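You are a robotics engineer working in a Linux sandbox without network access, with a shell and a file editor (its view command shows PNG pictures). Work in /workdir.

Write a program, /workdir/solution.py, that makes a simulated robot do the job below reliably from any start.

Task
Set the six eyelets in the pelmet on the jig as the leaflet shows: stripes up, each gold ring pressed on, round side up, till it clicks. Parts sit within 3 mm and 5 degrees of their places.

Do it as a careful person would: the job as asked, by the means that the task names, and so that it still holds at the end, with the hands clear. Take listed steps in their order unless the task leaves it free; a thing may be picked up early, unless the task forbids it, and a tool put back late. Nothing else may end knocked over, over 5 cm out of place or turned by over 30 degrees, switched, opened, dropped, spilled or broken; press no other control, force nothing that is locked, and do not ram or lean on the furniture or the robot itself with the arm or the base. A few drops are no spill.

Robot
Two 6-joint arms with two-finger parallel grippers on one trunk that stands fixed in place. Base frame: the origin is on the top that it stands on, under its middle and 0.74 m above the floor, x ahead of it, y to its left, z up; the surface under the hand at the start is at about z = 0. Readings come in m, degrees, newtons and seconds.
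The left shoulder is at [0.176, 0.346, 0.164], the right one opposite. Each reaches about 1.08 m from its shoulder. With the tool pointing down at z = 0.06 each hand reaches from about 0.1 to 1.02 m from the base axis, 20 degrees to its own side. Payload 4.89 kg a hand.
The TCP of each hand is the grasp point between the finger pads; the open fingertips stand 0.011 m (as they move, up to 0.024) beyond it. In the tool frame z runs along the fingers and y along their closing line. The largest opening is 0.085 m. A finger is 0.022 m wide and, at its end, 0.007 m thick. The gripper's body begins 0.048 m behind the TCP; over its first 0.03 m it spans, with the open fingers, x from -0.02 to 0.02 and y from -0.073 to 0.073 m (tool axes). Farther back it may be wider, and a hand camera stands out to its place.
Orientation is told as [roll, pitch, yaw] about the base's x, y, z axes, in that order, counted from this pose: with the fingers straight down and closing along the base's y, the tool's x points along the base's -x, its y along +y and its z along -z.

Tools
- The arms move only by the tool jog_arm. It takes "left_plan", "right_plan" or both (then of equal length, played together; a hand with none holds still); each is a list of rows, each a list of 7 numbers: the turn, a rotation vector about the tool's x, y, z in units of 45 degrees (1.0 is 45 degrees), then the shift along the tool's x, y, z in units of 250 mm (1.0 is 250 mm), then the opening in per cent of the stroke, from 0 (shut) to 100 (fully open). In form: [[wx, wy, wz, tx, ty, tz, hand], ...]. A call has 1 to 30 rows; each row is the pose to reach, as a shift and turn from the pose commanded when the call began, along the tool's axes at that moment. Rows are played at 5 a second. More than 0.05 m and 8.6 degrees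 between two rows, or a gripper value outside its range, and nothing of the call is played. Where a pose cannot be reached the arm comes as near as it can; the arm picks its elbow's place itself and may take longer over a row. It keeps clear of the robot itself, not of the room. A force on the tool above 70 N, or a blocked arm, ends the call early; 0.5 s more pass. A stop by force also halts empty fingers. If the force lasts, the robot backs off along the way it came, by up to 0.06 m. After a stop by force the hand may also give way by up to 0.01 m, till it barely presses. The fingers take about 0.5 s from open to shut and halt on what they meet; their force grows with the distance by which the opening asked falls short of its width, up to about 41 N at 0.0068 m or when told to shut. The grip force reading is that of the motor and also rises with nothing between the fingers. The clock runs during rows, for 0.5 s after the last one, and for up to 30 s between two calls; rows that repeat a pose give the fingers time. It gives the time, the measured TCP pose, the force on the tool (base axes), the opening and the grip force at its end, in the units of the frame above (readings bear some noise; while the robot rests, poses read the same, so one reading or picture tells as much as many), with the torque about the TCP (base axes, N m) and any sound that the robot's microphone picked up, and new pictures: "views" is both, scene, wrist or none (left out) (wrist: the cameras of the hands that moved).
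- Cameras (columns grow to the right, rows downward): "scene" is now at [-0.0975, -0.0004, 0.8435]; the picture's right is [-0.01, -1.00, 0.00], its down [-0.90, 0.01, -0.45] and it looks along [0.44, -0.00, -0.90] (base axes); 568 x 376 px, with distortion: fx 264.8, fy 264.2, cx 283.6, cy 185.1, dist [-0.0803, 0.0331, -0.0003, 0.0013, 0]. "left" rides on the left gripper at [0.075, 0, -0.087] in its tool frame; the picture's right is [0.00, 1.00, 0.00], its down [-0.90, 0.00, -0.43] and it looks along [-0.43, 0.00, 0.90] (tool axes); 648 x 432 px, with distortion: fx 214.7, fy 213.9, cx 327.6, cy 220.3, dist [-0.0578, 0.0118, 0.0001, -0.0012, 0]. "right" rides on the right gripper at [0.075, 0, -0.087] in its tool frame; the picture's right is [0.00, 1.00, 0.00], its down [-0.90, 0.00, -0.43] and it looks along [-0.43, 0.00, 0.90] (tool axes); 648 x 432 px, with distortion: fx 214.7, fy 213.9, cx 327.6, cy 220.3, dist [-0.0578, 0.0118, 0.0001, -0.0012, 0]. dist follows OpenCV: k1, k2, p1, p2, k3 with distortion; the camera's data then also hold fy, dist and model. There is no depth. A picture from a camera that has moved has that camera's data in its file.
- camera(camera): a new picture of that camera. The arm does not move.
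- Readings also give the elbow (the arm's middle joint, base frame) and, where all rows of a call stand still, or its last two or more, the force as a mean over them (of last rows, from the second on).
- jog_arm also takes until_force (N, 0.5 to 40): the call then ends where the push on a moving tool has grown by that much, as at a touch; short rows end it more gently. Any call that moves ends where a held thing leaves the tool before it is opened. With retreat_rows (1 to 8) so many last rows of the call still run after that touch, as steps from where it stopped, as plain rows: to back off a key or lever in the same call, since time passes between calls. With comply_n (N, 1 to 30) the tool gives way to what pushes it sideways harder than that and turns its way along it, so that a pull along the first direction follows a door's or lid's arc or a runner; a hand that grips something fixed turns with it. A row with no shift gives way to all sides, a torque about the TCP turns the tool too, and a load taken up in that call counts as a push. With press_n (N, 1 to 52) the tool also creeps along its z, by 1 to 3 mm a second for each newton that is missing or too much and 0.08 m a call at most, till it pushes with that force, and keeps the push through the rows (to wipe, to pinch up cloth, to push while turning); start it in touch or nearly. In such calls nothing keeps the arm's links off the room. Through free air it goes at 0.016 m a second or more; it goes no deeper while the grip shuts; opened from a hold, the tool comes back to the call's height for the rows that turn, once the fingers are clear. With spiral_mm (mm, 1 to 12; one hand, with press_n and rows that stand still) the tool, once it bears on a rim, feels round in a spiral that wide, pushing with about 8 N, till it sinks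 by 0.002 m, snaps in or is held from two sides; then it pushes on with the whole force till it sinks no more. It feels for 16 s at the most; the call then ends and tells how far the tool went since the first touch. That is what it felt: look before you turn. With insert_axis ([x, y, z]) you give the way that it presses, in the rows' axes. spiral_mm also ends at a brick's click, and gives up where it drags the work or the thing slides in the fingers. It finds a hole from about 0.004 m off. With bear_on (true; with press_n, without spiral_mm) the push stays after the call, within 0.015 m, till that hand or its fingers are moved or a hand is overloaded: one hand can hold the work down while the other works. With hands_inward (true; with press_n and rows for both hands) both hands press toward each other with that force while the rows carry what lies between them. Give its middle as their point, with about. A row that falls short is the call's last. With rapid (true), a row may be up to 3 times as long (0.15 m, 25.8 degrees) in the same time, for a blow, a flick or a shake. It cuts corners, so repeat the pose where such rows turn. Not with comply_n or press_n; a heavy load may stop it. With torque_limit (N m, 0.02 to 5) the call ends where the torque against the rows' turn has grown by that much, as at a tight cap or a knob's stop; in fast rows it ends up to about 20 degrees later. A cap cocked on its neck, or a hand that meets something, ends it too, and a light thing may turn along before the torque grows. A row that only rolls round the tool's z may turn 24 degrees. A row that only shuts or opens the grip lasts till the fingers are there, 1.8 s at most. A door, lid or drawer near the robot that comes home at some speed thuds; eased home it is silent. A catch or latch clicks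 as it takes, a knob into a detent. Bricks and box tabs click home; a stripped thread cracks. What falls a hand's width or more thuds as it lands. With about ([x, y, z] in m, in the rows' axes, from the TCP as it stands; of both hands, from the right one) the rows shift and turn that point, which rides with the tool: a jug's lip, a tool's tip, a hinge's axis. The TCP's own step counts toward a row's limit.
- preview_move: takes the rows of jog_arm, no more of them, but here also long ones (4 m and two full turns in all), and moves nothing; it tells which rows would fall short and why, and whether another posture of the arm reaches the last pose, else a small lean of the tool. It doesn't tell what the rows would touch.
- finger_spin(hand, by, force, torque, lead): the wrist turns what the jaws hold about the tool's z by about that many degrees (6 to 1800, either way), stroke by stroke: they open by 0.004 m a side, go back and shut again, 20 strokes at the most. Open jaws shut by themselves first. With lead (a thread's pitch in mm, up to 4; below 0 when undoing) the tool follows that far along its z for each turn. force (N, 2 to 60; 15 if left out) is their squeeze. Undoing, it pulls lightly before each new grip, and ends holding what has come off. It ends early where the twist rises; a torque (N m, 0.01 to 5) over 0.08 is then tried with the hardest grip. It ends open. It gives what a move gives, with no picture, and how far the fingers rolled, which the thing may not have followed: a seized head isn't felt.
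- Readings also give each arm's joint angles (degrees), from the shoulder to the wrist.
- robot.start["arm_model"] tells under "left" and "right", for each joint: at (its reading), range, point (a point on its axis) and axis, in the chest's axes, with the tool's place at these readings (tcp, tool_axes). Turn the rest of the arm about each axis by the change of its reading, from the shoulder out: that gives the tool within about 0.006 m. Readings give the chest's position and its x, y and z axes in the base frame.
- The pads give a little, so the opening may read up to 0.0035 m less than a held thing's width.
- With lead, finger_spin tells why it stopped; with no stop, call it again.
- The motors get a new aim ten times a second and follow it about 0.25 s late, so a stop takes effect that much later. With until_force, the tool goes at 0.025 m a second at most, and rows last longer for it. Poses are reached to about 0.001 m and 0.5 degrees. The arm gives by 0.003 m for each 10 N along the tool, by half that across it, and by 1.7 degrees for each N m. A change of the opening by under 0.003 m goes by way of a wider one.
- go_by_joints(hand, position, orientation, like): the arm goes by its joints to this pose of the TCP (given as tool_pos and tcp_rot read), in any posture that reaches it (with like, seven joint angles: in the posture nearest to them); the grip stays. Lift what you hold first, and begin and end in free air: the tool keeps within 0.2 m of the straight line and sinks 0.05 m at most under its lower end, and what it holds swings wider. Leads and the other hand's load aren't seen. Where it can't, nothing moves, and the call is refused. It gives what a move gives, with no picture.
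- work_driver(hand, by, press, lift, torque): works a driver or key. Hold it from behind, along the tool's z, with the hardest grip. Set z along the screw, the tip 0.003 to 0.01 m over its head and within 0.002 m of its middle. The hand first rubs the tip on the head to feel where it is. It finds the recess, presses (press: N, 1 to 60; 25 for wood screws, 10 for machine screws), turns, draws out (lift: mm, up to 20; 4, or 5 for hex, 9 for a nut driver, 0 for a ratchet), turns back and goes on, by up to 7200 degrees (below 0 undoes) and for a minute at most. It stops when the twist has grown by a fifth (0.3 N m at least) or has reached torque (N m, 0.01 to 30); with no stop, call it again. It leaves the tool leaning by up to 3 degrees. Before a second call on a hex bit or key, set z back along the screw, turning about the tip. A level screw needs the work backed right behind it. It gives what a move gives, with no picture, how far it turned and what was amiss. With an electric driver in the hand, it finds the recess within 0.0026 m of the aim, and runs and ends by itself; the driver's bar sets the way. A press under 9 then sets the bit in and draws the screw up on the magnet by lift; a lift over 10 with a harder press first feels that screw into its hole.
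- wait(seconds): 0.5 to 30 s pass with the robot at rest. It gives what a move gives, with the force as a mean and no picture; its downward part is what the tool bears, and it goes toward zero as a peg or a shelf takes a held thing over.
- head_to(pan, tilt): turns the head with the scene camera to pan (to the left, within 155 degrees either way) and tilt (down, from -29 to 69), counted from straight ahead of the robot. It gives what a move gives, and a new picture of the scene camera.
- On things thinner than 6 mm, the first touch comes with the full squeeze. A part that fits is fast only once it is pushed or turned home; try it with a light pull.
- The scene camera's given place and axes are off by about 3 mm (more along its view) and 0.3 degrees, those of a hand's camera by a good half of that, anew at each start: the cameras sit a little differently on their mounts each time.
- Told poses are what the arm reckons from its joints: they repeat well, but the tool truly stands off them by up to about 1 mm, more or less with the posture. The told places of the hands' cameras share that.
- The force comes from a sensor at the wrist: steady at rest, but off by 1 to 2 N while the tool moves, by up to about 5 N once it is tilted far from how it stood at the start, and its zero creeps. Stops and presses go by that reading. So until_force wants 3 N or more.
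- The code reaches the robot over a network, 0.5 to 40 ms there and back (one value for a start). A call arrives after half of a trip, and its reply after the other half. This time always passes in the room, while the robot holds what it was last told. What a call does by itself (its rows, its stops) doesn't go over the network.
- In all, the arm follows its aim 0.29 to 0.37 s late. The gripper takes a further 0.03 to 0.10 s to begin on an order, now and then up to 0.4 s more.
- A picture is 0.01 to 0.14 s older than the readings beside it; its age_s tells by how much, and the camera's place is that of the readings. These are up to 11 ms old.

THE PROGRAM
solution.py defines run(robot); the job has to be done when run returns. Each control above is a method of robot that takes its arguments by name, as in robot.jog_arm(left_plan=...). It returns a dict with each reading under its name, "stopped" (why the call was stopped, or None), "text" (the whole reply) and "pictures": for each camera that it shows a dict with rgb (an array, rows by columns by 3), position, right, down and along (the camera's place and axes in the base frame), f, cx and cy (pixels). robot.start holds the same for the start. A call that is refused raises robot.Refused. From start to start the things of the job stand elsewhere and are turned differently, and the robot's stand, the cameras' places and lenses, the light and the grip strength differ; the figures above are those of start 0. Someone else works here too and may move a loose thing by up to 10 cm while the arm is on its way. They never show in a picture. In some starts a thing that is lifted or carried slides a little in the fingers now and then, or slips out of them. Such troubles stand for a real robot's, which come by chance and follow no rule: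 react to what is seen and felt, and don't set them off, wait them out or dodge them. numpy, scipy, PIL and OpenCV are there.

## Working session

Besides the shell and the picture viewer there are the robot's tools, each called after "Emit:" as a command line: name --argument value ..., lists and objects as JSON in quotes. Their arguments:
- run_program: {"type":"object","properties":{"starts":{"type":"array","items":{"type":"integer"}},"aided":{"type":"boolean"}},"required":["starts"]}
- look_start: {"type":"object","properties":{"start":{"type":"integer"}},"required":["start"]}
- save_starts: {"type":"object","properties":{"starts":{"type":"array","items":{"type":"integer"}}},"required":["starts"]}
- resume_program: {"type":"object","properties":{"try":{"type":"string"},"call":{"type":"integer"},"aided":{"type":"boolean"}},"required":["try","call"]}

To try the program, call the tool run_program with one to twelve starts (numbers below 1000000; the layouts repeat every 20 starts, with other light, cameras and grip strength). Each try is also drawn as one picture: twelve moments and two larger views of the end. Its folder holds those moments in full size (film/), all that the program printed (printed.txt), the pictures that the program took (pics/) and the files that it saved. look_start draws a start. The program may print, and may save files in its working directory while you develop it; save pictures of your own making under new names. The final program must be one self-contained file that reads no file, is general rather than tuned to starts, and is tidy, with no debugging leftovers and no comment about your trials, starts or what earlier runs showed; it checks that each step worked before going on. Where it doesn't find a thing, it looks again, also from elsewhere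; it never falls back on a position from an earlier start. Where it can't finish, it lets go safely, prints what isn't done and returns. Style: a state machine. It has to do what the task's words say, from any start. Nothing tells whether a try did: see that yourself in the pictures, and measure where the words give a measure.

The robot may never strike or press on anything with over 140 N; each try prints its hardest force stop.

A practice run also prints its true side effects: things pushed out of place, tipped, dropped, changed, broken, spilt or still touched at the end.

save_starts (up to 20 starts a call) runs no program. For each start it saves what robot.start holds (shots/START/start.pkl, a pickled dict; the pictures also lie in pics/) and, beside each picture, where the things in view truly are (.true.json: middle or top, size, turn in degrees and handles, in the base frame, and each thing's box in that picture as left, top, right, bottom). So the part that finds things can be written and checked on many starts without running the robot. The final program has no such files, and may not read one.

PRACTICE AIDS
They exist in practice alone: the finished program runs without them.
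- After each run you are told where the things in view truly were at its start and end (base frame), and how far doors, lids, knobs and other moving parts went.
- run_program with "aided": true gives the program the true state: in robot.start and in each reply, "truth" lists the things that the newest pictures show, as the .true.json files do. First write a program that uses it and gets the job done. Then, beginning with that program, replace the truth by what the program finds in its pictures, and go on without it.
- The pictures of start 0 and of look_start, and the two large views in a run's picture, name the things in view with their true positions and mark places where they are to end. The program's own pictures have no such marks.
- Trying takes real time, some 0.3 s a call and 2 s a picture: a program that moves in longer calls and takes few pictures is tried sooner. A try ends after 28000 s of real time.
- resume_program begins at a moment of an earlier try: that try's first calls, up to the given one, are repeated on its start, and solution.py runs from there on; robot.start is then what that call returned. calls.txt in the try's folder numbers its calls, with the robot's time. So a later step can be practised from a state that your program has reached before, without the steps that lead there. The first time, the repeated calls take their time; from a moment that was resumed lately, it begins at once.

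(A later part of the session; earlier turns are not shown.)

```bash
cd /workdir && wc -l src/*.py && cat src/p1.py
```

```text
   46 src/harness.py
  368 src/p1.py
  575 src/p2.py
   15 src/x1.py
 1004 total
"""Sets the six eyelets of the pelmet on its jig.

As the leaflet shows: a grey collar into each pocket, the buckram strip over their barrels, the striped pelmet over
that, and a gold ring pressed on to each barrel till it clicks. Everything is found with the hand cameras.
Lengths are in metres and angles in degrees.
"""
import math
from dataclasses import dataclass
from enum import Enum, auto

import cv2
import numpy as np
from scipy import ndimage
from scipy.spatial.transform import Rotation

UP = np.array([0.0, 0.0, 1.0])
HOLE_Y = 0.07 * (np.arange(6) - 2.5)


def unit(v):
    return v / np.linalg.norm(v, axis=-1, keepdims=True)


def turn(rotvec):
    return Rotation.from_rotvec(rotvec).as_matrix()


def rotation_vector(matrix):
    return Rotation.from_matrix(matrix).as_rotvec()


def ramp(x, lo, hi):
    """0 at lo, 1 at hi, linear between them."""
    return np.clip((x - lo) / (hi - lo), 0.0, 1.0)


def tool_axes(roll=0.0, pitch=0.0, yaw=0.0):
    return Rotation.from_euler("xyz", [roll, pitch, yaw], degrees=True).as_matrix() @ np.diag([-1.0, 1.0, -1.0])


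def tip_length(opening):
    """How far the fingertips stand beyond the TCP at this opening."""
    return math.sqrt(0.0575 ** 2 - (opening / 2 - 0.0055) ** 2) - 0.033


@dataclass
class Pose:
    p: np.ndarray
    r: np.ndarray

    def __call__(self, local):
        return np.asarray(local) @ self.r.T + self.p

    def local(self, points):
        return (np.asarray(points) - self.p) @ self.r

    def __matmul__(self, other):
        return Pose(self(other.p), self.r @ other.r)

    def raised(self, height):
        return Pose(self.p + height * UP, self.r)

    def inverse(self):
        return Pose(-self.p @ self.r, self.r.T)

    def apart(self, other):
        """The level distance to another pose."""
        return float(np.linalg.norm((self.p - other.p)[:2]))

    @property
    def yaw(self):
        return math.degrees(math.atan2(-self.r[0, 1], self.r[1, 1]))

    @property
    def tilt(self):
        return math.degrees(math.acos(min(1.0, self.r[2, 2])))


def flat(x, y, z, yaw=0.0):
    return Pose(np.array([x, y, z], float), turn(UP * math.radians(yaw)))


class View:
    """A hand camera's picture: where it was taken, and what each pixel is made of."""

    def __init__(self, picture, tool, opening, mount):
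        self.rgb = cv2.GaussianBlur(np.asarray(picture["rgb"], np.float32), (0, 0), 0.6)
        axes = np.column_stack([picture["right"], picture["down"], picture["along"]])
        self.told = Pose(np.array(picture["position"], float), Rotation.from_matrix(axes).as_matrix())
        self.camera = self.told
        self.tool = tool
        self.focal = np.array([picture["f"], picture.get("fy", picture["f"])])
        self.middle = np.array([picture["cx"], picture["cy"]])
        self.dist = picture.get("dist", (0.0,) * 5)
        self.maps = self.materials()
        self.maps["clear"] = self.clear_of_hand(opening)
        self.camera = self.told @ mount

    def materials(self):
        red, green, blue = np.log(self.rgb + 4).transpose(2, 0, 1)
        r, b = red - green, green - blue
        mat = (r < -0.1) & (b > 0.12)
        if mat.sum() > 5000:
            r, b = r - np.median(r[mat]) - 0.22, b - np.median(b[mat]) + 0.26
        light = self.rgb.mean(2)
        glare = np.percentile(light, 97)
        neutral = ramp(b, -0.02, 0.04) * ramp(b, 0.32, 0.22) * ramp(r, -0.08, 0.0) * ramp(r, 0.42, 0.3)
        maps = {
            "blue": ramp(b, 0.05, -0.02),
            "wood": ramp(b, 0.16, 0.26) * ramp(b, 0.7, 0.55) * ramp(r, 0.0, 0.1) * ramp(r, 0.6, 0.45),
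            "gold": ramp(b - 0.7 * r, 0.24, 0.38) * ramp(r, -0.06, 0.02),
            "red": ramp(r - b, 0.15, 0.4),
            "grey": neutral * ramp(light, 0.95 * glare, 0.8 * glare),
            "white": neutral * ramp(light, 0.45 * glare, 0.6 * glare),
            "light": light,
            "yellowness": b,
            "any": np.ones_like(light),
        }
        maps["cloth"] = np.clip(maps["red"] + maps["white"], 0, 1)
        return {name: m.astype(np.float32) for name, m in maps.items()}

    def clear_of_hand(self, opening):
        """1 where the hand does not hide the view."""
        half, tip = opening / 2 - 0.001, tip_length(opening)
        sections = [(0.0115, half, half + 0.009, tip), (0.0115, half, half + 0.010, tip - 0.030),
                    (0.0115, half, half + 0.028, tip - 0.040), (0.017, 0.008, 0.064, -0.075),
                    (0.020, -0.020, 0.020, -0.052), (0.030, -0.030, 0.030, -0.080)]
        clear = np.ones(self.rgb.shape[:2], np.float32)
        for first in (0, 1, 2, 4):
            for side in (-1, 1):
                corners = [(sx * x, side * y, z) for x, y0, y1, z in sections[first:first + 2]
                           for sx in (-1, 1) for y in (y0, y1)]
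                cv2.fillConvexPoly(clear, cv2.convexHull(self.project(self.tool(corners)).astype(np.int32)), 0)
        return clear

    def project(self, points):
        local = self.camera.local(points)
        xy = np.clip(local[..., :2] / np.maximum(local[..., 2:], 1e-3), -2.2, 2.2)
        x, y = xy[..., 0], xy[..., 1]
        k1, k2, p1, p2, k3 = self.dist
        r2 = x * x + y * y
        gain = 1 + r2 * (k1 + r2 * (k2 + r2 * k3))
        bent = np.stack([x * gain + 2 * p1 * x * y + p2 * (r2 + 2 * x * x),
                         y * gain + 2 * p2 * x * y + p1 * (r2 + 2 * y * y)], -1)
        return (bent * self.focal + self.middle).astype(np.float32)

    def at(self, name, pixels):
        image = self.rgb if name == "rgb" else self.maps[name]
        return cv2.remap(image, pixels, None, cv2.INTER_LINEAR)


@dataclass
class Edge:
    """Points on a part's outline, in the part's frame."""
    points: np.ndarray      # point, height on the wall, xyz
    normals: np.ndarray     # away from the material
    inside: str = None      # what the material looks like (None: unlike what lies beyond)
    outside: str = None     # what lies beyond it (None: unlike the material)
    signal: str = "rgb"     # the picture in which the step is located


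def round_edge(profile, centres=((0.0, 0.0),), hole=False, count=48, **looks):
    angle = np.linspace(0, 2 * np.pi, count, endpoint=False)
    out = np.stack([np.cos(angle), np.sin(angle), 0 * angle], 1)
    wall = np.stack([out * radius + UP * z for radius, z in profile], 1)
    points = np.concatenate([wall + [x, y, 0] for x, y in centres])
    return Edge(points, np.tile(-out if hole else out, (len(centres), 1)), **looks)


def straight_edge(start, end, count, **looks):
    """The material lies to the left of the way from start to end."""
    points = np.linspace(start, end, count + 2)[1:-1]
    normal = unit(np.cross(np.subtract(end, start), UP))
    return Edge(points[:, None], np.tile(normal, (count, 1)), **looks)


def trace(view, edge, pose, span):
    """Look across the edge, up to span, for the step in the picture.

    Gives the points in sight, the way across, how far off the step lies, how sure it is, and a pixel's size.
    """
    walls, normals = pose(edge.points), edge.normals @ pose.r.T
    sight = walls[:, 0] - view.camera.p
    across = unit(np.cross(sight, np.cross(pose.r[:, 2], normals)))
    across *= np.sign(np.sum(across * normals, 1, keepdims=True))
    points = walls[np.arange(len(walls)), np.einsum("nkj,nj->nk", walls, across).argmax(1)]
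    pixel = 1e-4 / np.maximum(np.linalg.norm(view.project(points + 1e-4 * across) - view.project(points), axis=1), 0.01)
    reach = int(np.clip(2 * span / np.median(pixel), 3, 40))
    steps = np.arange(-reach - 4, reach + 5) * 0.5
    pixels = view.project(points[:, None] + (steps * pixel[:, None])[..., None] * across[:, None])
    inside = view.at(edge.inside, pixels) if edge.inside else 1 - view.at(edge.outside, pixels)
    outside = view.at(edge.outside, pixels) if edge.outside else 1 - inside
    signal = view.at(edge.signal, pixels)
    fall = signal[:, 2:-6] - signal[:, 6:-2]
    step = np.linalg.norm(fall, axis=2) if edge.signal == "rgb" else np.maximum(fall, 0)
    gate = inside[:, :-8] * outside[:, 8:]
    rows = np.arange(len(points))
    best = np.clip((step * gate).argmax(1), 1, 2 * reach - 1)
    for _ in range(2):
        best = np.clip(best + np.argmax([step[rows, best + k] for k in (-1, 0, 1)], 0) - 1, 1, 2 * reach - 1)
    before, peak, after = (step[rows, best + k] for k in (-1, 0, 1))
    fine = np.clip(0.5 * (before - after) / np.minimum(before - 2 * peak + after, -1e-6), -0.5, 0.5)
    offset = (best + fine - reach) * 0.5 * pixel
    sure = gate[rows, best] * (peak >= np.maximum(before, after)) * ramp(peak, 0, np.median(peak) / 2 + 1e-6)
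    seen = view.at("clear", pixels)[:, reach:reach + 9].min(1) > 0.99
    return points[seen], across[seen], offset[seen], sure[seen], pixel[seen]


@dataclass
class Match:
    pose: Pose
    support: float      # share of the outline in sight that lies on steps in the pictures
    seen: float         # share of the outline that is in sight


def fit(views, edges, guess, slack, span=0.003, calibrate=False):
    """Move the guess until the edges lie on those in the views.

    slack: how far it may be off in x, y, z (m) and about these axes (degrees).
    With calibrate, the camera's place on its mount is found too.
    """
    stiffness = 1 / np.array([*slack[:3], *np.radians(slack[3:]), *[0.002] * 3, *[0.004] * 3]) ** 2
    state, pose = np.zeros(12), guess
    free = 12 if calibrate else 6
    for reach in (span, span, span / 2, span / 3, 0.0, 0.0):
        rows, misses, sures = [], [], []
        for view in views:
            for edge in edges:
                points, across, offset, sure, pixel = trace(view, edge, pose, reach)
                cam = view.camera
                row = np.hstack([across, np.cross(points - pose.p, across),
                                 -across @ cam.r, -np.cross(points - cam.p, across) @ cam.r])
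                rows.append(row[:, :free] / pixel[:, None])
                misses.append(offset / pixel)
                sures.append(sure)
        rows, misses, sures = np.concatenate(rows), np.concatenate(misses), np.concatenate(sures)
        change = np.zeros(free)
        for scale in (3.0, 1.5, 0.8, 0.5, 0.5):
            weight = sures / (1 + ((misses - rows @ change) / scale) ** 2)
            change = np.linalg.solve((rows.T * weight) @ rows + np.diag(stiffness[:free]),
                                     (rows.T * weight) @ misses - (stiffness * state)[:free])
        state[:free] += change
        pose = Pose(guess.p + state[:3], turn(state[3:6]) @ guess.r)
        if calibrate:
            for view in views:
                view.camera = view.told @ Pose(state[6:9], turn(state[9:]))
    good = (sures > 0.25) & (np.abs(misses - rows @ change) < 0.9)
    total = len(views) * sum(len(edge.points) for edge in edges)
    fit.last = rows, misses - rows @ change, sures
    return Match(pose, good.sum() / max(len(good), 1), len(good) / total)


@dataclass
class Shape:
    """How a thing looks. Its frame lies in the middle of its underside; for a row of holes, on that row."""
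    name: str
    edges: list
    material: str
    face: object        # (x, y, margin) -> whether that point lies on its top face, grown by the margin
    face_z: float
    radius: float
    yaws: tuple = (0.0,)


def annulus(inner, outer):
    return lambda x, y, margin: (np.hypot(x, y) < outer + margin) & (np.hypot(x, y) > inner - margin)


def holed_plate(near, far, half_length, hole):
    def face(x, y, margin):
        to_hole = np.hypot(x[..., None], y[..., None] - HOLE_Y).min(-1)
        return (x > near - margin) & (x < far + margin) & (abs(y) < half_length + margin) & (to_hole > hole - margin)
    return face


def border(corners, z, counts, **looks):
    return [straight_edge((*a, z), (*b, z), count, **looks) for a, b, count in zip(corners, corners[1:], counts)]


def scallops(z):
    angle = np.radians(np.linspace(-50, 50, 11))
    arc = np.stack([-0.063 - 0.025 * np.cos(angle), 0.035 * np.sin(angle), z + 0 * angle], 1)
    normals = unit(np.stack([-np.cos(angle) / 0.025, np.sin(angle) / 0.035, 0 * angle], 1))
    points = np.concatenate([arc + [0, y, 0] for y in HOLE_Y])
    return Edge(points[:, None], np.tile(normals, (6, 1)), inside="cloth")


ROW = [(0.0, y) for y in HOLE_Y]
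ANY_YAW = tuple(np.arange(-45.0, 46.0, 2.5))
POCKET_WALL = [(0.02285, 0.005), (0.0226, 0.0)]
POCKET = [round_edge(POCKET_WALL, hole=True, outside="wood")]
JIG = Shape("jig", [round_edge(POCKET_WALL, ROW, hole=True, count=36, outside="wood")],
            "blue", holed_plate(-0.035, 0.035, 0.23, 0.023), 0.005, 0.25, ANY_YAW)
BORE = dict(hole=True, inside="any", outside="any", signal="light")
BARREL = [round_edge([(0.01215, 0.0175)], **BORE)]
BARRELS = [round_edge([(0.01215, 0.0175)], ROW, count=36, **BORE)]
COLLAR = Shape("collar", [round_edge([(0.02225, 0.0), (0.02225, 0.0063)], inside="grey"), *BARREL],
               "grey", annulus(0.014, 0.022), 0.008, 0.035)
GOLD = dict(inside="gold", outside="any", signal="yellowness")
RING = Shape("ring", [round_edge([(0.0215, 0.0), (0.0219, 0.004), (0.0215, 0.007)], **GOLD),
                      round_edge([(0.0163, 0.0), (0.0155, 0.004), (0.0155, 0.007)], hole=True, **GOLD)],
             "gold", annulus(0.0155, 0.022), 0.005, 0.035)
STRIP = Shape("strip", [round_edge([(0.0157, 0.002), (0.0157, 0.001)], ROW, hole=True, count=30, inside="white"),
                        *border([(0.03, -0.208), (0.03, 0.208), (-0.03, 0.208), (-0.03, -0.208), (0.03, -0.208)],
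                                0.0015, (50, 15, 50, 15), inside="white")],
              "white", holed_plate(-0.03, 0.03, 0.208, 0.0155), 0.002, 0.23, ANY_YAW)
PELMET = Shape("pelmet", [round_edge([(0.0155, 0.003), (0.0155, 0.002)], ROW, hole=True, count=30, inside="cloth"),
                          *border([(-0.06, -0.21), (0.033, -0.21), (0.033, 0.21), (-0.06, 0.21)],
                                  0.0025, (15, 60, 15), inside="cloth"), scallops(0.0025)],
               "stripes", holed_plate(-0.08, 0.033, 0.21, 0.0155), 0.003, 0.245, ANY_YAW)

CELL = 0.003
BENCH = np.stack(np.meshgrid(np.arange(0.06, 0.66, CELL), np.arange(-0.72, 0.72, CELL), indexing="ij"), -1)


def search(view, shape, heights, least=0.3):
    """Poses on the bench at which the view looks like the shape, best first."""
    n = int(shape.radius / CELL)
    x, y = np.mgrid[-n:n + 1, -n:n + 1] * CELL
    layers = []
    for z in heights:
        pixels = view.project(np.dstack([BENCH, np.full(BENCH.shape[:2], z + shape.face_z)]))
        looks = view.at("red" if shape.material == "stripes" else shape.material, pixels)
        if shape.material == "stripes":
            looks = cv2.morphologyEx(looks, cv2.MORPH_CLOSE, np.ones((4, 4), np.uint8))
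        layers.append(looks * view.at("clear", pixels))
    scores, labels = [], []
    for yaw in shape.yaws:
        c, s = math.cos(math.radians(yaw)), math.sin(math.radians(yaw))
        on, fringe, around = (shape.face(c * x + s * y, c * y - s * x, margin) for margin in (-0.001, 0.002, 0.012))
        around &= ~fringe
        kernel = (on / on.sum() - around / around.sum()).astype(np.float32)
        for z, layer in zip(heights, layers):
            scores.append(cv2.filter2D(layer, -1, kernel, borderType=cv2.BORDER_CONSTANT))
            labels.append((z, yaw))
    best, which = np.max(scores, 0), np.argmax(scores, 0)
    peaks = np.argwhere((best == ndimage.maximum_filter(best, 11)) & (best > least))
    peaks = sorted(map(tuple, peaks), key=lambda cell: -best[cell])
    return [flat(*BENCH[cell], *labels[which[cell]]) for cell in peaks]


def along_sight(view, pose, z):
    """The pose slid along the line of sight to this height."""
    sight = pose.p - view.camera.p
    return Pose(view.camera.p + sight * (z - view.camera.p[2]) / sight[2], pose.r)


def find_round(view, shape):
    """The collars or rings that the view shows."""
    lean = 8 if shape is COLLAR else 0.1
    found = []
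    for guess in search(view, shape, (0.003, 0.027), least=0.45)[:14]:
        tries = [fit([view], shape.edges, along_sight(view, guess, z), (0.01, 0.01, 0.005, lean, lean, 0.01), 0.005)
                 for z in (0.004, 0.021, 0.034)]
        best = max(tries, key=lambda match: match.support)
        pose = best.pose if best.pose.p[2] > 0 else along_sight(view, best.pose, 0.0)
        if best.support > 0.65 and best.seen > 0.6 and -0.012 < best.pose.p[2] < 0.055:
            if all(pose.apart(other) > 0.01 for other in found):
                found.append(pose)
    return found


def find_row(view, shape, heights):
    """The jig, strip or pelmet, if the view shows it."""
    tries = [fit([view], shape.edges, guess, (0.01, 0.01, 0.01, 5, 3, 3), 0.006)
             for guess in search(view, shape, heights)[:3]]
    tries = [match for match in tries if match.support > 0.5 and match.seen > 0.6]
    return max(tries, key=lambda match: match.support * match.seen).pose if tries else None
```

```bash
cd /workdir && cat src/p2.py
```

```text
class Setback(Exception):
    """A step did not work; it is begun again."""


class Hand:
    """One arm. Its rows are reckoned from the measured pose."""

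    def __init__(self, robot, side, readings):
        self.robot, self.side, self.readings = robot, side, readings
        self.sign = 1 if side == "left" else -1
        self.base = np.add(readings["arm_model"][side]["point"][0], readings["chest position"])
        self.opening = self.width
        self.mount = flat(0, 0, 0)
        self.clicked = False

    @property
    def pose(self):
        return Pose(np.array(self.readings[self.side + "_tool_pos"], float),
                    tool_axes(*self.readings[self.side + "_tcp_rot"]))

    @property
    def width(self):
        return self.readings[self.side + "_grip_width"]

    def rows(self, poses, step=0.04, swing=8.0):
        rows, start, back = [], flat(0, 0, 0), self.pose.inverse()
        for pose in poses:
            end = back @ pose
            twist = rotation_vector(start.r.T @ end.r)
            count = math.ceil(max(np.linalg.norm(end.p - start.p) / step, np.degrees(np.linalg.norm(twist)) / swing, 1))
            for share in np.arange(1, count + 1) / count:
                rows.append([*(rotation_vector(start.r @ turn(twist * share)) / (math.pi / 4)).tolist(),
                             *((start.p + (end.p - start.p) * share) / 0.25).tolist(),
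                             float(min(100.0, 100 * self.opening / STROKE))])
            start = end
        return rows

    def play(self, rows, **options):
        reply = self.robot.jog_arm(**{self.side + "_plan": rows}, **options)
        self.readings.update(reply)
        self.clicked |= any(line.startswith("heard") and ("snap" in line or "click" in line)
                            for line in reply["text"].splitlines())
        return reply

    def reaches(self, *poses):
        text = self.robot.preview_move(**{self.side + "_plan": self.rows(poses, 4.0, 360.0)})["text"]
        return "fall short" not in text

    def go(self, *poses, opening=None, rest=0, **options):
        """Move through free air."""
        if opening is not None:
            self.opening = opening
        if len(poses) > 1 and len(self.rows(poses)) + rest > 30:
            self.go(*poses[:-1])
            poses = poses[-1:]
        rows = self.rows(poses)
        reply = self.play(rows + rows[-1:] * min(rest, 30 - len(rows)), **options)
        if reply["stopped"]:
            raise Setback(f"the {self.side} hand was stopped: {reply['stopped']}")
        if np.linalg.norm(self.pose.p - poses[-1].p) > 0.012:
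            raise Setback(f"the {self.side} hand fell short")
        return reply

    def look(self, *poses, opening=None):
        """Move, come to rest and take a picture."""
        reply = self.go(*(poses or [self.pose]), opening=opening, rest=2, views="wrist")
        return View(reply["pictures"][self.side], self.pose, self.width, self.mount)

    def feel(self, *poses, force=4.0, step=0.003):
        """Move slowly till the tool bears on something; tells whether it did."""
        way = sum(np.linalg.norm(b.p - a.p) for a, b in zip([self.pose, *poses], poses))
        return bool(self.play(self.rows(poses, max(step, way / 24)), until_force=force)["stopped"])

    def grip(self, opening):
        self.opening = opening
        self.play(self.rows([self.pose] * 2))

    def bring(self, held, goal, exact):
        """Bring the held thing down to the goal; exact: in its turn too.

        The arm ignores very small orders, so each correction rides on a step downward.
        """
        for gain, height in ((1.0, 0.004), (0.6, 0.002), (0.4, 0.0)):
            now = self.pose @ held
            twist = rotation_vector(goal.r @ now.r.T) * exact
            place = np.append((now.p + gain * (goal.p - now.p))[:2], goal.p[2] + height)
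            self.go(Pose(place, turn(gain * twist) @ now.r) @ held.inverse())


@dataclass
class Round:
    """How a collar or a ring is handled."""
    shape: Shape
    side: str           # the hand that it lies nearer to
    width: float        # across which it is gripped
    opening: float
    pinch_z: float      # the pads' lowest corner over its underside
    entry_z: float      # its underside over the pocket's floor, as it begins to go in
    seat_z: float       # the same when it is home
    push: float         # N


@dataclass
class Sheet:
    """How the strip or the pelmet is handled."""
    shape: Shape
    side: str
    seat_z: float


COLLARS = Round(COLLAR, "left", 0.0295, 0.044, 0.0098, 0.005, 0.0, 4.0)
RINGS = Round(RING, "right", 0.044, 0.056, 0.0015, 0.0185, 0.013, 8.0)
SHEETS = Sheet(STRIP, "left", 0.008), Sheet(PELMET, "right", 0.010)

STROKE = 0.085
JIG_Z = 0.020           # the pockets' floor over the bench
BARREL_Z = 0.0185       # a collar's height
TRAVEL_Z = 0.048        # clears all that lies on the bench
BRIDGE = 0.039          # of a sheet between two holes, by which it is gripped
BRIDGE_OPEN, BRIDGE_SHUT = 0.054, 0.0355
BRIDGE_BITE = 0.0035    # the fingertips reach so far below the sheet
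TRIES = 8


def stance(x, y, z, lean=0.0, heading=0.0):
    """A tool pose; with a lean, the wrist stands out from the fingertips toward the heading."""
    return Pose(np.array([x, y, z], float), tool_axes(0.0, lean, heading))


def pinch(part, lean, heading):
    """The tool's pose in the frame of the collar or ring that it grips."""
    axes = tool_axes(0.0, lean, heading)
    beyond = 0.011 * (1 - min(lean, 30) / 39)
    corner = flat(0, 0, part.pinch_z, heading)([beyond, 0, 0])
    return Pose(corner + 0.011 * axes[:, 0] - tip_length(part.width) * axes[:, 2], axes)


def upright(pose):
    """The pose of a round thing, with no turn about its own axis and no tilt that is too slight to be sure of."""
    axis = np.cross(UP, pose.r[:, 2])
    return Pose(pose.p, turn(unit(axis) * math.radians(pose.tilt)) if pose.tilt > 3.5 else np.eye(3))


def clear_of_room(tool):
    """Whether hand and wrist keep off the side walls and the leaflet."""
    return all(abs(y) < 0.58 and (abs(y) > 0.35 or x < 0.44 + 0.3 * z)
               for x, y, z in tool([[0, 0, -0.07], [0, 0, -0.15], [0, 0, -0.23]]))


class State(Enum):
    MAKE_ROOM = auto()
    FIND_JIG = auto()
    NEXT_STEP = auto()
    CHECK_POCKET = auto()
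    CHECK_BARREL = auto()
    FIND_PART = auto()
    PICK_PART = auto()
    SET_PART = auto()
    PRESS_RING = auto()
    CHECK_SHEET = auto()
    FIND_SHEET = auto()
    PICK_SHEET = auto()
    LAY_SHEET = auto()
    CHECK_ALL = auto()
    RECOVER = auto()
    LEAVE = auto()
    END = auto()


class Job:
    """The state machine: each state is the method of its name, which returns the next state."""

    def __init__(self, robot):
        readings = dict(robot.start)
        self.hands = {side: Hand(robot, side, readings) for side in ("left", "right")}
        self.hand = self.hands["left"]
        self.steps = ([(COLLARS, hole) for hole in range(6)] + [(sheet, None) for sheet in SHEETS]
                      + [(RINGS, hole) for hole in range(5, -1, -1)])
        self.jig = {}           # per hand, as that hand's camera measures it
        self.view = None        # the newest picture of the hand at work
        self.goal = None        # the pocket's floor, or the row of them, where the part in hand belongs
        self.found = None       # where that part lies
        self.others = []        # where its fellows lie
        self.held = None        # its pose in the tool's frame
        self.lean = 30.0
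        self.pressed = set()    # the holes whose ring has clicked
        self.tries = {}
        self.finished = False

    def run(self):
        state = State.MAKE_ROOM
        while state is not State.END:
            try:
                state = getattr(self, state.name.lower())()
            except (Setback, self.hand.robot.Refused) as setback:
                print(f"{self.describe(self.step)}: {setback}")
                if state is State.LEAVE:
                    break
                state = State.RECOVER if self.attempt("setback") <= 2 * TRIES else State.LEAVE
        if not self.finished:
            print("Not done:", ", ".join(map(self.describe, self.steps or [None])))

    # Helpers

    @property
    def step(self):
        return self.steps[0] if self.steps else None

    @property
    def part(self):
        return self.step[0]

    @staticmethod
    def describe(step):
        if step is None:
            return "the last check"
        part, hole = step
        return part.shape.name if hole is None else f"{part.shape.name} {hole + 1}"

    def attempt(self, what):
        """Count one more attempt at this within the current step."""
        key = self.describe(self.step), what
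        self.tries[key] = self.tries.get(key, 0) + 1
        return self.tries[key]

    def look(self, *poses, opening=None):
        self.view = self.hand.look(*poses, opening=opening)
        return self.view

    def park(self, hand):
        place = stance(0.40, 0.40 * hand.sign, 0.22)
        if np.linalg.norm(hand.pose.p - place.p) > 0.01:
            hand.go(hand.pose.raised(max(0.0, 0.12 - hand.pose.p[2])), place)

    def use(self, side):
        if self.hand.side != side:
            self.park(self.hand)
            self.hand, self.view = self.hands[side], None

    def site(self, hole):
        return Pose(self.jig[self.hand.side]([0, HOLE_Y[hole], 0]), np.eye(3))

    def over(self, place, grasp):
        """The tool's pose for the grasp, raised till the fingertips clear everything."""
        return (place @ grasp).raised(max(TRAVEL_Z - place.p[2] - self.part.pinch_z, 0.022) + 0.004)

    def look_at_site(self):
        self.use(self.part.side)
        site = self.site(self.step[1])
        return site, self.look(self.over(site.raised(self.part.seat_z), pinch(self.part, 30, -30 * self.hand.sign)),
                               opening=0.06)

    def step_done(self):
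        self.steps.pop(0)
        return State.NEXT_STEP

    def let_go(self):
        """Set down what the hand still holds, open it and rise."""
        hand = self.hand
        if self.held is not None:
            if hand.width > hand.opening + 0.001 and hand.width > 0.02:
                hand.feel(hand.pose.raised(-(hand.pose @ self.held).p[2]))
            hand.grip(self.part.opening if isinstance(self.part, Round) else BRIDGE_OPEN)
            self.held = None
        hand.go(hand.pose.raised(max(0.005, 0.11 - hand.pose.p[2])))

    # Getting ready

    def make_room(self):
        for hand in (self.hands["right"], self.hands["left"]):
            x, y, z = hand.pose.p
            hand.go(stance(min(x, 0.40), y, max(z, 0.29)))
            self.park(hand)
        return State.FIND_JIG

    def find_jig(self):
        """Find the jig with each hand, and from several views of it how the camera sits on that hand."""
        for side in ("right", "left"):
            if side in self.jig:
                continue
            self.use(side)
            sign = self.hand.sign
            for place in (stance(0.33, 0, 0.12, 30), stance(0.33, 0.1 * sign, 0.2, 30), stance(0.38, 0, 0.2, 15)):
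                jig = find_row(self.look(place, opening=STROKE), JIG, (JIG_Z,))
                if jig:
                    break
            else:
                raise Setback("the jig is not in sight")
            jig = flat(*along_sight(self.view, jig, JIG_Z).p, jig.yaw)
            views = [self.view] + [self.look(jig @ place) for place in (
                stance(0.03, 0.08 * sign, 0.06, 30, -30 * sign), stance(0.0, -0.04 * sign, 0.075, 10, -70 * sign),
                stance(0.0, 0.04 * sign, 0.075, 0, 70 * sign), stance(0.0, 0.0, 0.075))]
            match = fit(views, JIG.edges, jig, (0.01, 0.01, 0.0003, 0.01, 0.01, 3), 0.005, calibrate=True)
            if match.support < 0.6:
                raise Setback("the views of the jig do not agree")
            self.jig[side] = match.pose
            self.hand.mount = self.view.told.inverse() @ self.view.camera
        return State.NEXT_STEP

    def next_step(self):
        if len(self.jig) < 2:
            return State.FIND_JIG
        if not self.steps:
            return State.CHECK_ALL
        if self.part is COLLARS:
            return State.CHECK_POCKET
        return State.CHECK_BARREL if self.part is RINGS else State.CHECK_SHEET

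    # Collars and rings

    def check_pocket(self):
        site, view = self.look_at_site()
        collar = fit([view], COLLAR.edges, site, (0.003, 0.003, 0.003, 8, 8, 0.01), 0.004)
        if (collar.support > 0.8 and collar.pose.apart(site) < 0.0025 and collar.pose.tilt < 3
                and collar.pose.p[2] < site.p[2] + 0.0015):
            return self.step_done()
        pocket = fit([view], POCKET, site, (0.002, 0.002, 0.0001, 0.01, 0.01, 0.01), 0.002)
        self.goal = pocket.pose if pocket.support > 0.75 else site
        return State.FIND_PART

    def check_barrel(self):
        site, view = self.look_at_site()
        hole = self.step[1]
        ring = fit([view], RING.edges, site.raised(RINGS.seat_z), (0.003, 0.003, 0.003, 0.1, 0.1, 0.01), 0.004)
        if ring.support > 0.6 and ring.pose.apart(site) < 0.003:
            if hole in self.pressed and ring.pose.p[2] < site.p[2] + RINGS.seat_z + 0.002:
                return self.step_done()
            self.goal = flat(*ring.pose.p[:2], site.p[2])
            return State.PRESS_RING
        self.pressed.discard(hole)
        barrel = fit([view], BARREL, site, (0.002, 0.002, 0.0001, 0.01, 0.01, 0.01), 0.002)
        self.goal = barrel.pose if barrel.support > 0.7 and barrel.pose.apart(site) < 0.002 else site
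        return State.FIND_PART

    def loose_parts(self, view):
        self.others = find_round(view, self.part.shape)
        taken = [self.site(hole) for hole in range(6) if hole != self.step[1]]
        return [pose for pose in self.others if all(pose.apart(site) > 0.006 for site in taken)]

    def find_part(self):
        """Take a part that has come down on the jig first, or else the nearest from the tray or the bench."""
        if self.attempt("fetch") > TRIES:
            return State.LEAVE
        sign = self.hand.sign
        loose = [pose for pose in self.loose_parts(self.view) if pose.p[2] > 0.014]
        lookouts = [stance(0.34, 0.34 * sign, 0.11, 30), stance(0.33, 0.0, 0.14, 30), stance(0.46, 0.40 * sign, 0.16, 20),
                    stance(0.33, 0.50 * sign, 0.13, 30), stance(0.30, 0.20 * sign, 0.12, 35, -30 * sign),
                    stance(0.38, 0.12 * sign, 0.16, 10), stance(0.38, -0.10 * sign, 0.16, 10),
                    stance(0.30, -0.12 * sign, 0.12, 35, -30 * sign)]
        while not loose and lookouts:
            loose = self.loose_parts(self.look(lookouts.pop(0)))
        if not loose:
            raise Setback("none is in sight")
        self.found = upright(min(loose, key=self.goal.apart))
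        return State.PICK_PART

    def choose_grasp(self):
        """The way to grip that suits the arm best and keeps the fingers off what lies beside the part."""
        hand, part, jig = self.hand, self.part, self.jig[self.hand.side]
        away = self.found.p - hand.base
        natural = float(np.clip(math.degrees(math.atan2(away[1], away[0])), -40, 40))
        others = [other.p for other in self.others if other.apart(self.found) > 0.01]
        choices = []
        for lean, lean_cost in ((30, 0), (40, 25), (15, 30), (0, 50)):
            for heading in natural + np.arange(-90, 91, 15):
                grasp = pinch(part, lean, heading)
                tool = self.found @ grasp
                if abs(heading) > 95 or not clear_of_room(tool):
                    continue
                tips = tool([[x, side * (part.opening / 2 + y), tip_length(part.opening)]
                             for x in (-0.011, 0.0, 0.011) for y in (0.0, 0.008) for side in (-1, 1)])
                crowded = sum(max(0.0, part.width / 2 + 0.003 - np.linalg.norm((tips - p)[:, :2], axis=1).min())
                              for p in others)
                x, y, z = jig.local(tips).T
                top = np.where(x > 0.032, 0.018, np.where(x > -0.037, 0.004, -0.001))
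                crowded += 0.002 * np.sum((x > -0.098) & (x < 0.048) & (abs(y) < 0.234) & (z < top))
                tried = self.tries.get((self.describe(self.step), "grasp", lean, round(heading / 30)), 0)
                choices.append((lean_cost + abs(heading - natural) + 2e4 * crowded + 70 * tried, lean, heading, grasp))
        for _, lean, heading, grasp in sorted(choices, key=lambda choice: choice[0])[:12]:
            if hand.reaches(self.over(self.found, grasp), self.found @ grasp):
                self.lean, self.heading = lean, heading
                return grasp
        raise Setback("it is out of reach")

    def pick_part(self):
        hand, part = self.hand, self.part
        for _ in range(5):
            grasp = self.choose_grasp()
            loose = self.loose_parts(self.look(self.over(self.found, grasp), opening=part.opening + 0.008))
            if not loose:
                raise Setback("it is no longer where it was seen")
            before, self.found = self.found, upright(min(loose, key=self.found.apart))
            if self.found.apart(before) < 0.006:
                break
        else:
            raise Setback("it does not lie still")
        key = self.describe(self.step), "grasp", self.lean, round(self.heading / 30)
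        self.tries[key] = self.tries.get(key, 0) + 1
        tool = self.found @ grasp
        hand.opening = part.opening
        if hand.feel(tool.raised(0.02), tool, force=5.0, step=0.005):
            if hand.pose.p[2] > tool.p[2] + 0.0035:
                raise Setback("the fingers met something on the way down")
            hand.go(hand.pose.raised(0.001))
        self.held = hand.pose.inverse() @ self.found
        self.held.p[1] = 0.0
        hand.grip(0.0)
        if abs(hand.width - part.width) > 0.003:
            raise Setback("the fingers did not close on it")
        self.tries[key] -= 1
        return State.SET_PART

    def see_held(self, *poses):
        """Move, then measure how the collar or ring sits in the fingers."""
        hand, part = self.hand, self.part
        view = self.look(*poses)
        edges = COLLAR.edges[:1] if part is COLLARS else RING.edges
        guess = hand.pose @ self.held
        match = max((fit([view], edges, guess.raised(-sunk), (0.004, 0.004, 0.003, 0.3, 0.3, 0.01), 0.005)
                     for sunk in (0.0, 0.004)), key=lambda match: match.support)
        if abs(hand.width - part.width) > 0.003 or match.support < 0.45:
            raise Setback("it is no longer in the fingers")
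        self.held = hand.pose.inverse() @ match.pose

    def set_part(self):
        hand, part = self.hand, self.part
        lifted = hand.pose.raised(max(TRAVEL_Z - self.found.p[2], 0.008))
        axes = tool_axes(0.0, self.lean, -30 * hand.sign)
        above = Pose(np.append(self.goal.p[:2], max(TRAVEL_Z, self.found.p[2] + 0.008)) - axes @ self.held.p, axes)
        hand.clicked = False
        self.see_held(lifted, above)
        for dither in ((0, 0), (0.0007, 0), (-0.0007, 0), (0, 0.0007), (0, -0.0007)):
            goal = self.goal @ flat(*dither, 0)
            hand.bring(self.held, goal.raised(part.entry_z + 0.0025), exact=False)
            hand.feel(hand.pose.raised(part.seat_z - part.entry_z - 0.007), force=part.push)
            left = (hand.pose @ self.held).p[2] - goal.p[2] - part.seat_z
            if hand.clicked or left < 0.0028 or abs(hand.width - part.width) > 0.003:
                break
            self.see_held(hand.pose.raised(0.006))
        else:
            raise Setback("it does not go in")
        if part is RINGS and not hand.clicked and abs(hand.width - part.width) < 0.003:
            hand.feel(hand.pose.raised(-0.008), force=15.0, step=0.002)
        hand.grip(part.opening)
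        self.held = None
        hand.go(hand.pose.raised(0.025))
        if part is RINGS and hand.clicked:
            self.pressed.add(self.step[1])
        return State.NEXT_STEP

    def press_ring(self):
        """Press the ring home with both fingertips."""
        hand, hole, opening = self.hand, self.step[1], 0.031
        presses = self.attempt("press")
        if presses > 3:
            return State.LEAVE
        home = self.goal @ stance(0, 0, RINGS.seat_z + 0.008 + tip_length(opening), 0, (0, -45, 45)[presses - 1] * hand.sign)
        hand.go(home.raised(0.02), opening=opening)
        hand.bring(flat(0, 0, 0), home.raised(0.010), exact=False)
        hand.clicked = False
        if hand.feel(home.raised(-0.003)):
            hand.play(hand.rows([hand.pose] * 10), press_n=25 + 9 * presses)
            hand.go(hand.pose.raised(0.014))
            hand.feel(home.raised(-0.003))
            if hand.clicked or (presses > 1 and hand.pose.p[2] < home.p[2] + 0.0015):
                self.pressed.add(hole)
        hand.go(hand.pose.raised(0.03))
        return State.NEXT_STEP

    # The strip and the pelmet

    def lies_home(self, view, sheet):
        jig = self.jig[self.hand.side]
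        match = fit([view], sheet.shape.edges[1:], jig.raised(sheet.seat_z), (0.003, 0.003, 0.004, 1, 0.1, 1), 0.004)
        ends = jig.local(match.pose([[0, HOLE_Y[0], 0], [0, HOLE_Y[-1], 0]]))
        return (match.support > 0.55 and ends[:, 2].max() < sheet.seat_z + 0.0035
                and np.abs(ends[:, :2] - [[0, HOLE_Y[0]], [0, HOLE_Y[-1]]]).max() < 0.003)

    def check_sheet(self):
        self.use(self.part.side)
        jig = self.jig[self.hand.side]
        view = self.look(jig @ stance(0, 0, 0.085), opening=BRIDGE_OPEN)
        if self.lies_home(view, self.part):
            return self.step_done()
        row = fit([view], BARRELS, jig, (0.002, 0.002, 0.0003, 0.01, 0.01, 0.5), 0.002)
        self.goal = row.pose if row.support > 0.6 else jig
        return State.FIND_SHEET

    def find_sheet(self):
        if self.attempt("fetch") > TRIES:
            return State.LEAVE
        sign = self.hand.sign
        for place in (stance(0.39, 0.25 * sign, 0.15), stance(0.30, 0.05 * sign, 0.17), stance(0.42, 0.36 * sign, 0.22, 10),
                      stance(0.37, 0.12 * sign, 0.22, 10), stance(0.34, 0.30 * sign, 0.20, 25)):
            self.found = find_row(self.look(place), self.part.shape, (0.002, 0.024, 0.04))
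            if self.found:
                return State.PICK_SHEET
        raise Setback("it is not in sight")

    def pick_sheet(self):
        """Put a finger into each of the two middle holes and close them lightly on the bridge between."""
        hand, shape = self.hand, self.part.shape
        grasp = stance(0, 0, tip_length(BRIDGE) - BRIDGE_BITE)
        for _ in range(5):
            before = self.found
            self.found = find_row(self.look((before @ grasp).raised(0.04)), shape, (before.p[2],))
            if not self.found:
                raise Setback("it is no longer where it was seen")
            if self.found.tilt < 2:
                self.found = flat(*self.found.p, self.found.yaw)
            if self.found.apart(before) < 0.003 and abs(self.found.yaw - before.yaw) < 1:
                break
        else:
            raise Setback("it does not lie still")
        tool = self.found @ grasp
        hand.bring(flat(0, 0, 0), tool.raised(0.012), exact=True)
        if hand.feel(hand.pose.raised(tool.p[2] - hand.pose.p[2])):
            hand.go(hand.pose.raised(tip_length(BRIDGE) - tip_length(BRIDGE_OPEN) - 0.0005))
        self.held = hand.pose.inverse() @ self.found
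        hand.grip(BRIDGE_SHUT)
        if not BRIDGE_SHUT + 0.001 < hand.width < BRIDGE + 0.003:
            raise Setback("the fingers did not close on it")
        return State.LAY_SHEET

    def lay_sheet(self):
        """Hold the holes just over the barrels, and let the sheet settle on them."""
        hand, shape = self.hand, self.part.shape
        height = max(TRAVEL_Z + 0.004, self.found.p[2] + 0.012)
        ways = [hand.pose.raised(height - self.found.p[2]), self.goal.raised(height - self.goal.p[2]) @ self.held.inverse()]
        for _ in range(4):
            view = self.look(*ways)
            guess = hand.pose @ self.held
            match = fit([view], shape.edges, guess, (0.005, 0.003, 0.004, 3, 2, 3), 0.006)
            if match.support < 0.45 or hand.width < BRIDGE_SHUT + 0.001:
                raise Setback("it is no longer in the fingers")
            self.held = hand.pose.inverse() @ match.pose
            ends = [[0, HOLE_Y[0], 0], [0, HOLE_Y[-1], 0]]
            if not ways and np.abs(match.pose(ends) - self.goal(ends))[:, :2].max() < 0.0008:
                break
            hand.bring(self.held, self.goal.raised(BARREL_Z + BRIDGE_BITE + 0.003), exact=True)
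            ways = []
        hand.feel(hand.pose.raised(-0.007))
        hand.grip(BRIDGE_OPEN)
        self.held = None
        hand.go(hand.pose.raised(0.03))
        return State.NEXT_STEP

    # The end

    def check_all(self):
        """Look at the whole work once more; a ring that is missing is set again."""
        self.use("right")
        jig = self.jig["right"]
        rings = find_round(self.look(jig @ stance(0.05, 0, 0.09, 30), opening=STROKE), RING)
        missing = [hole for hole in range(6) if all(ring.apart(self.site(hole)) > 0.004 for ring in rings)]
        if missing and self.attempt("check") < 3:
            self.steps = [(RINGS, hole) for hole in missing]
            return State.NEXT_STEP
        self.finished = not missing
        return State.LEAVE

    def recover(self):
        self.let_go()
        return State.NEXT_STEP

    def leave(self):
        self.let_go()
        self.park(self.hand)
        return State.END


def run(robot):
    Job(robot).run()
```

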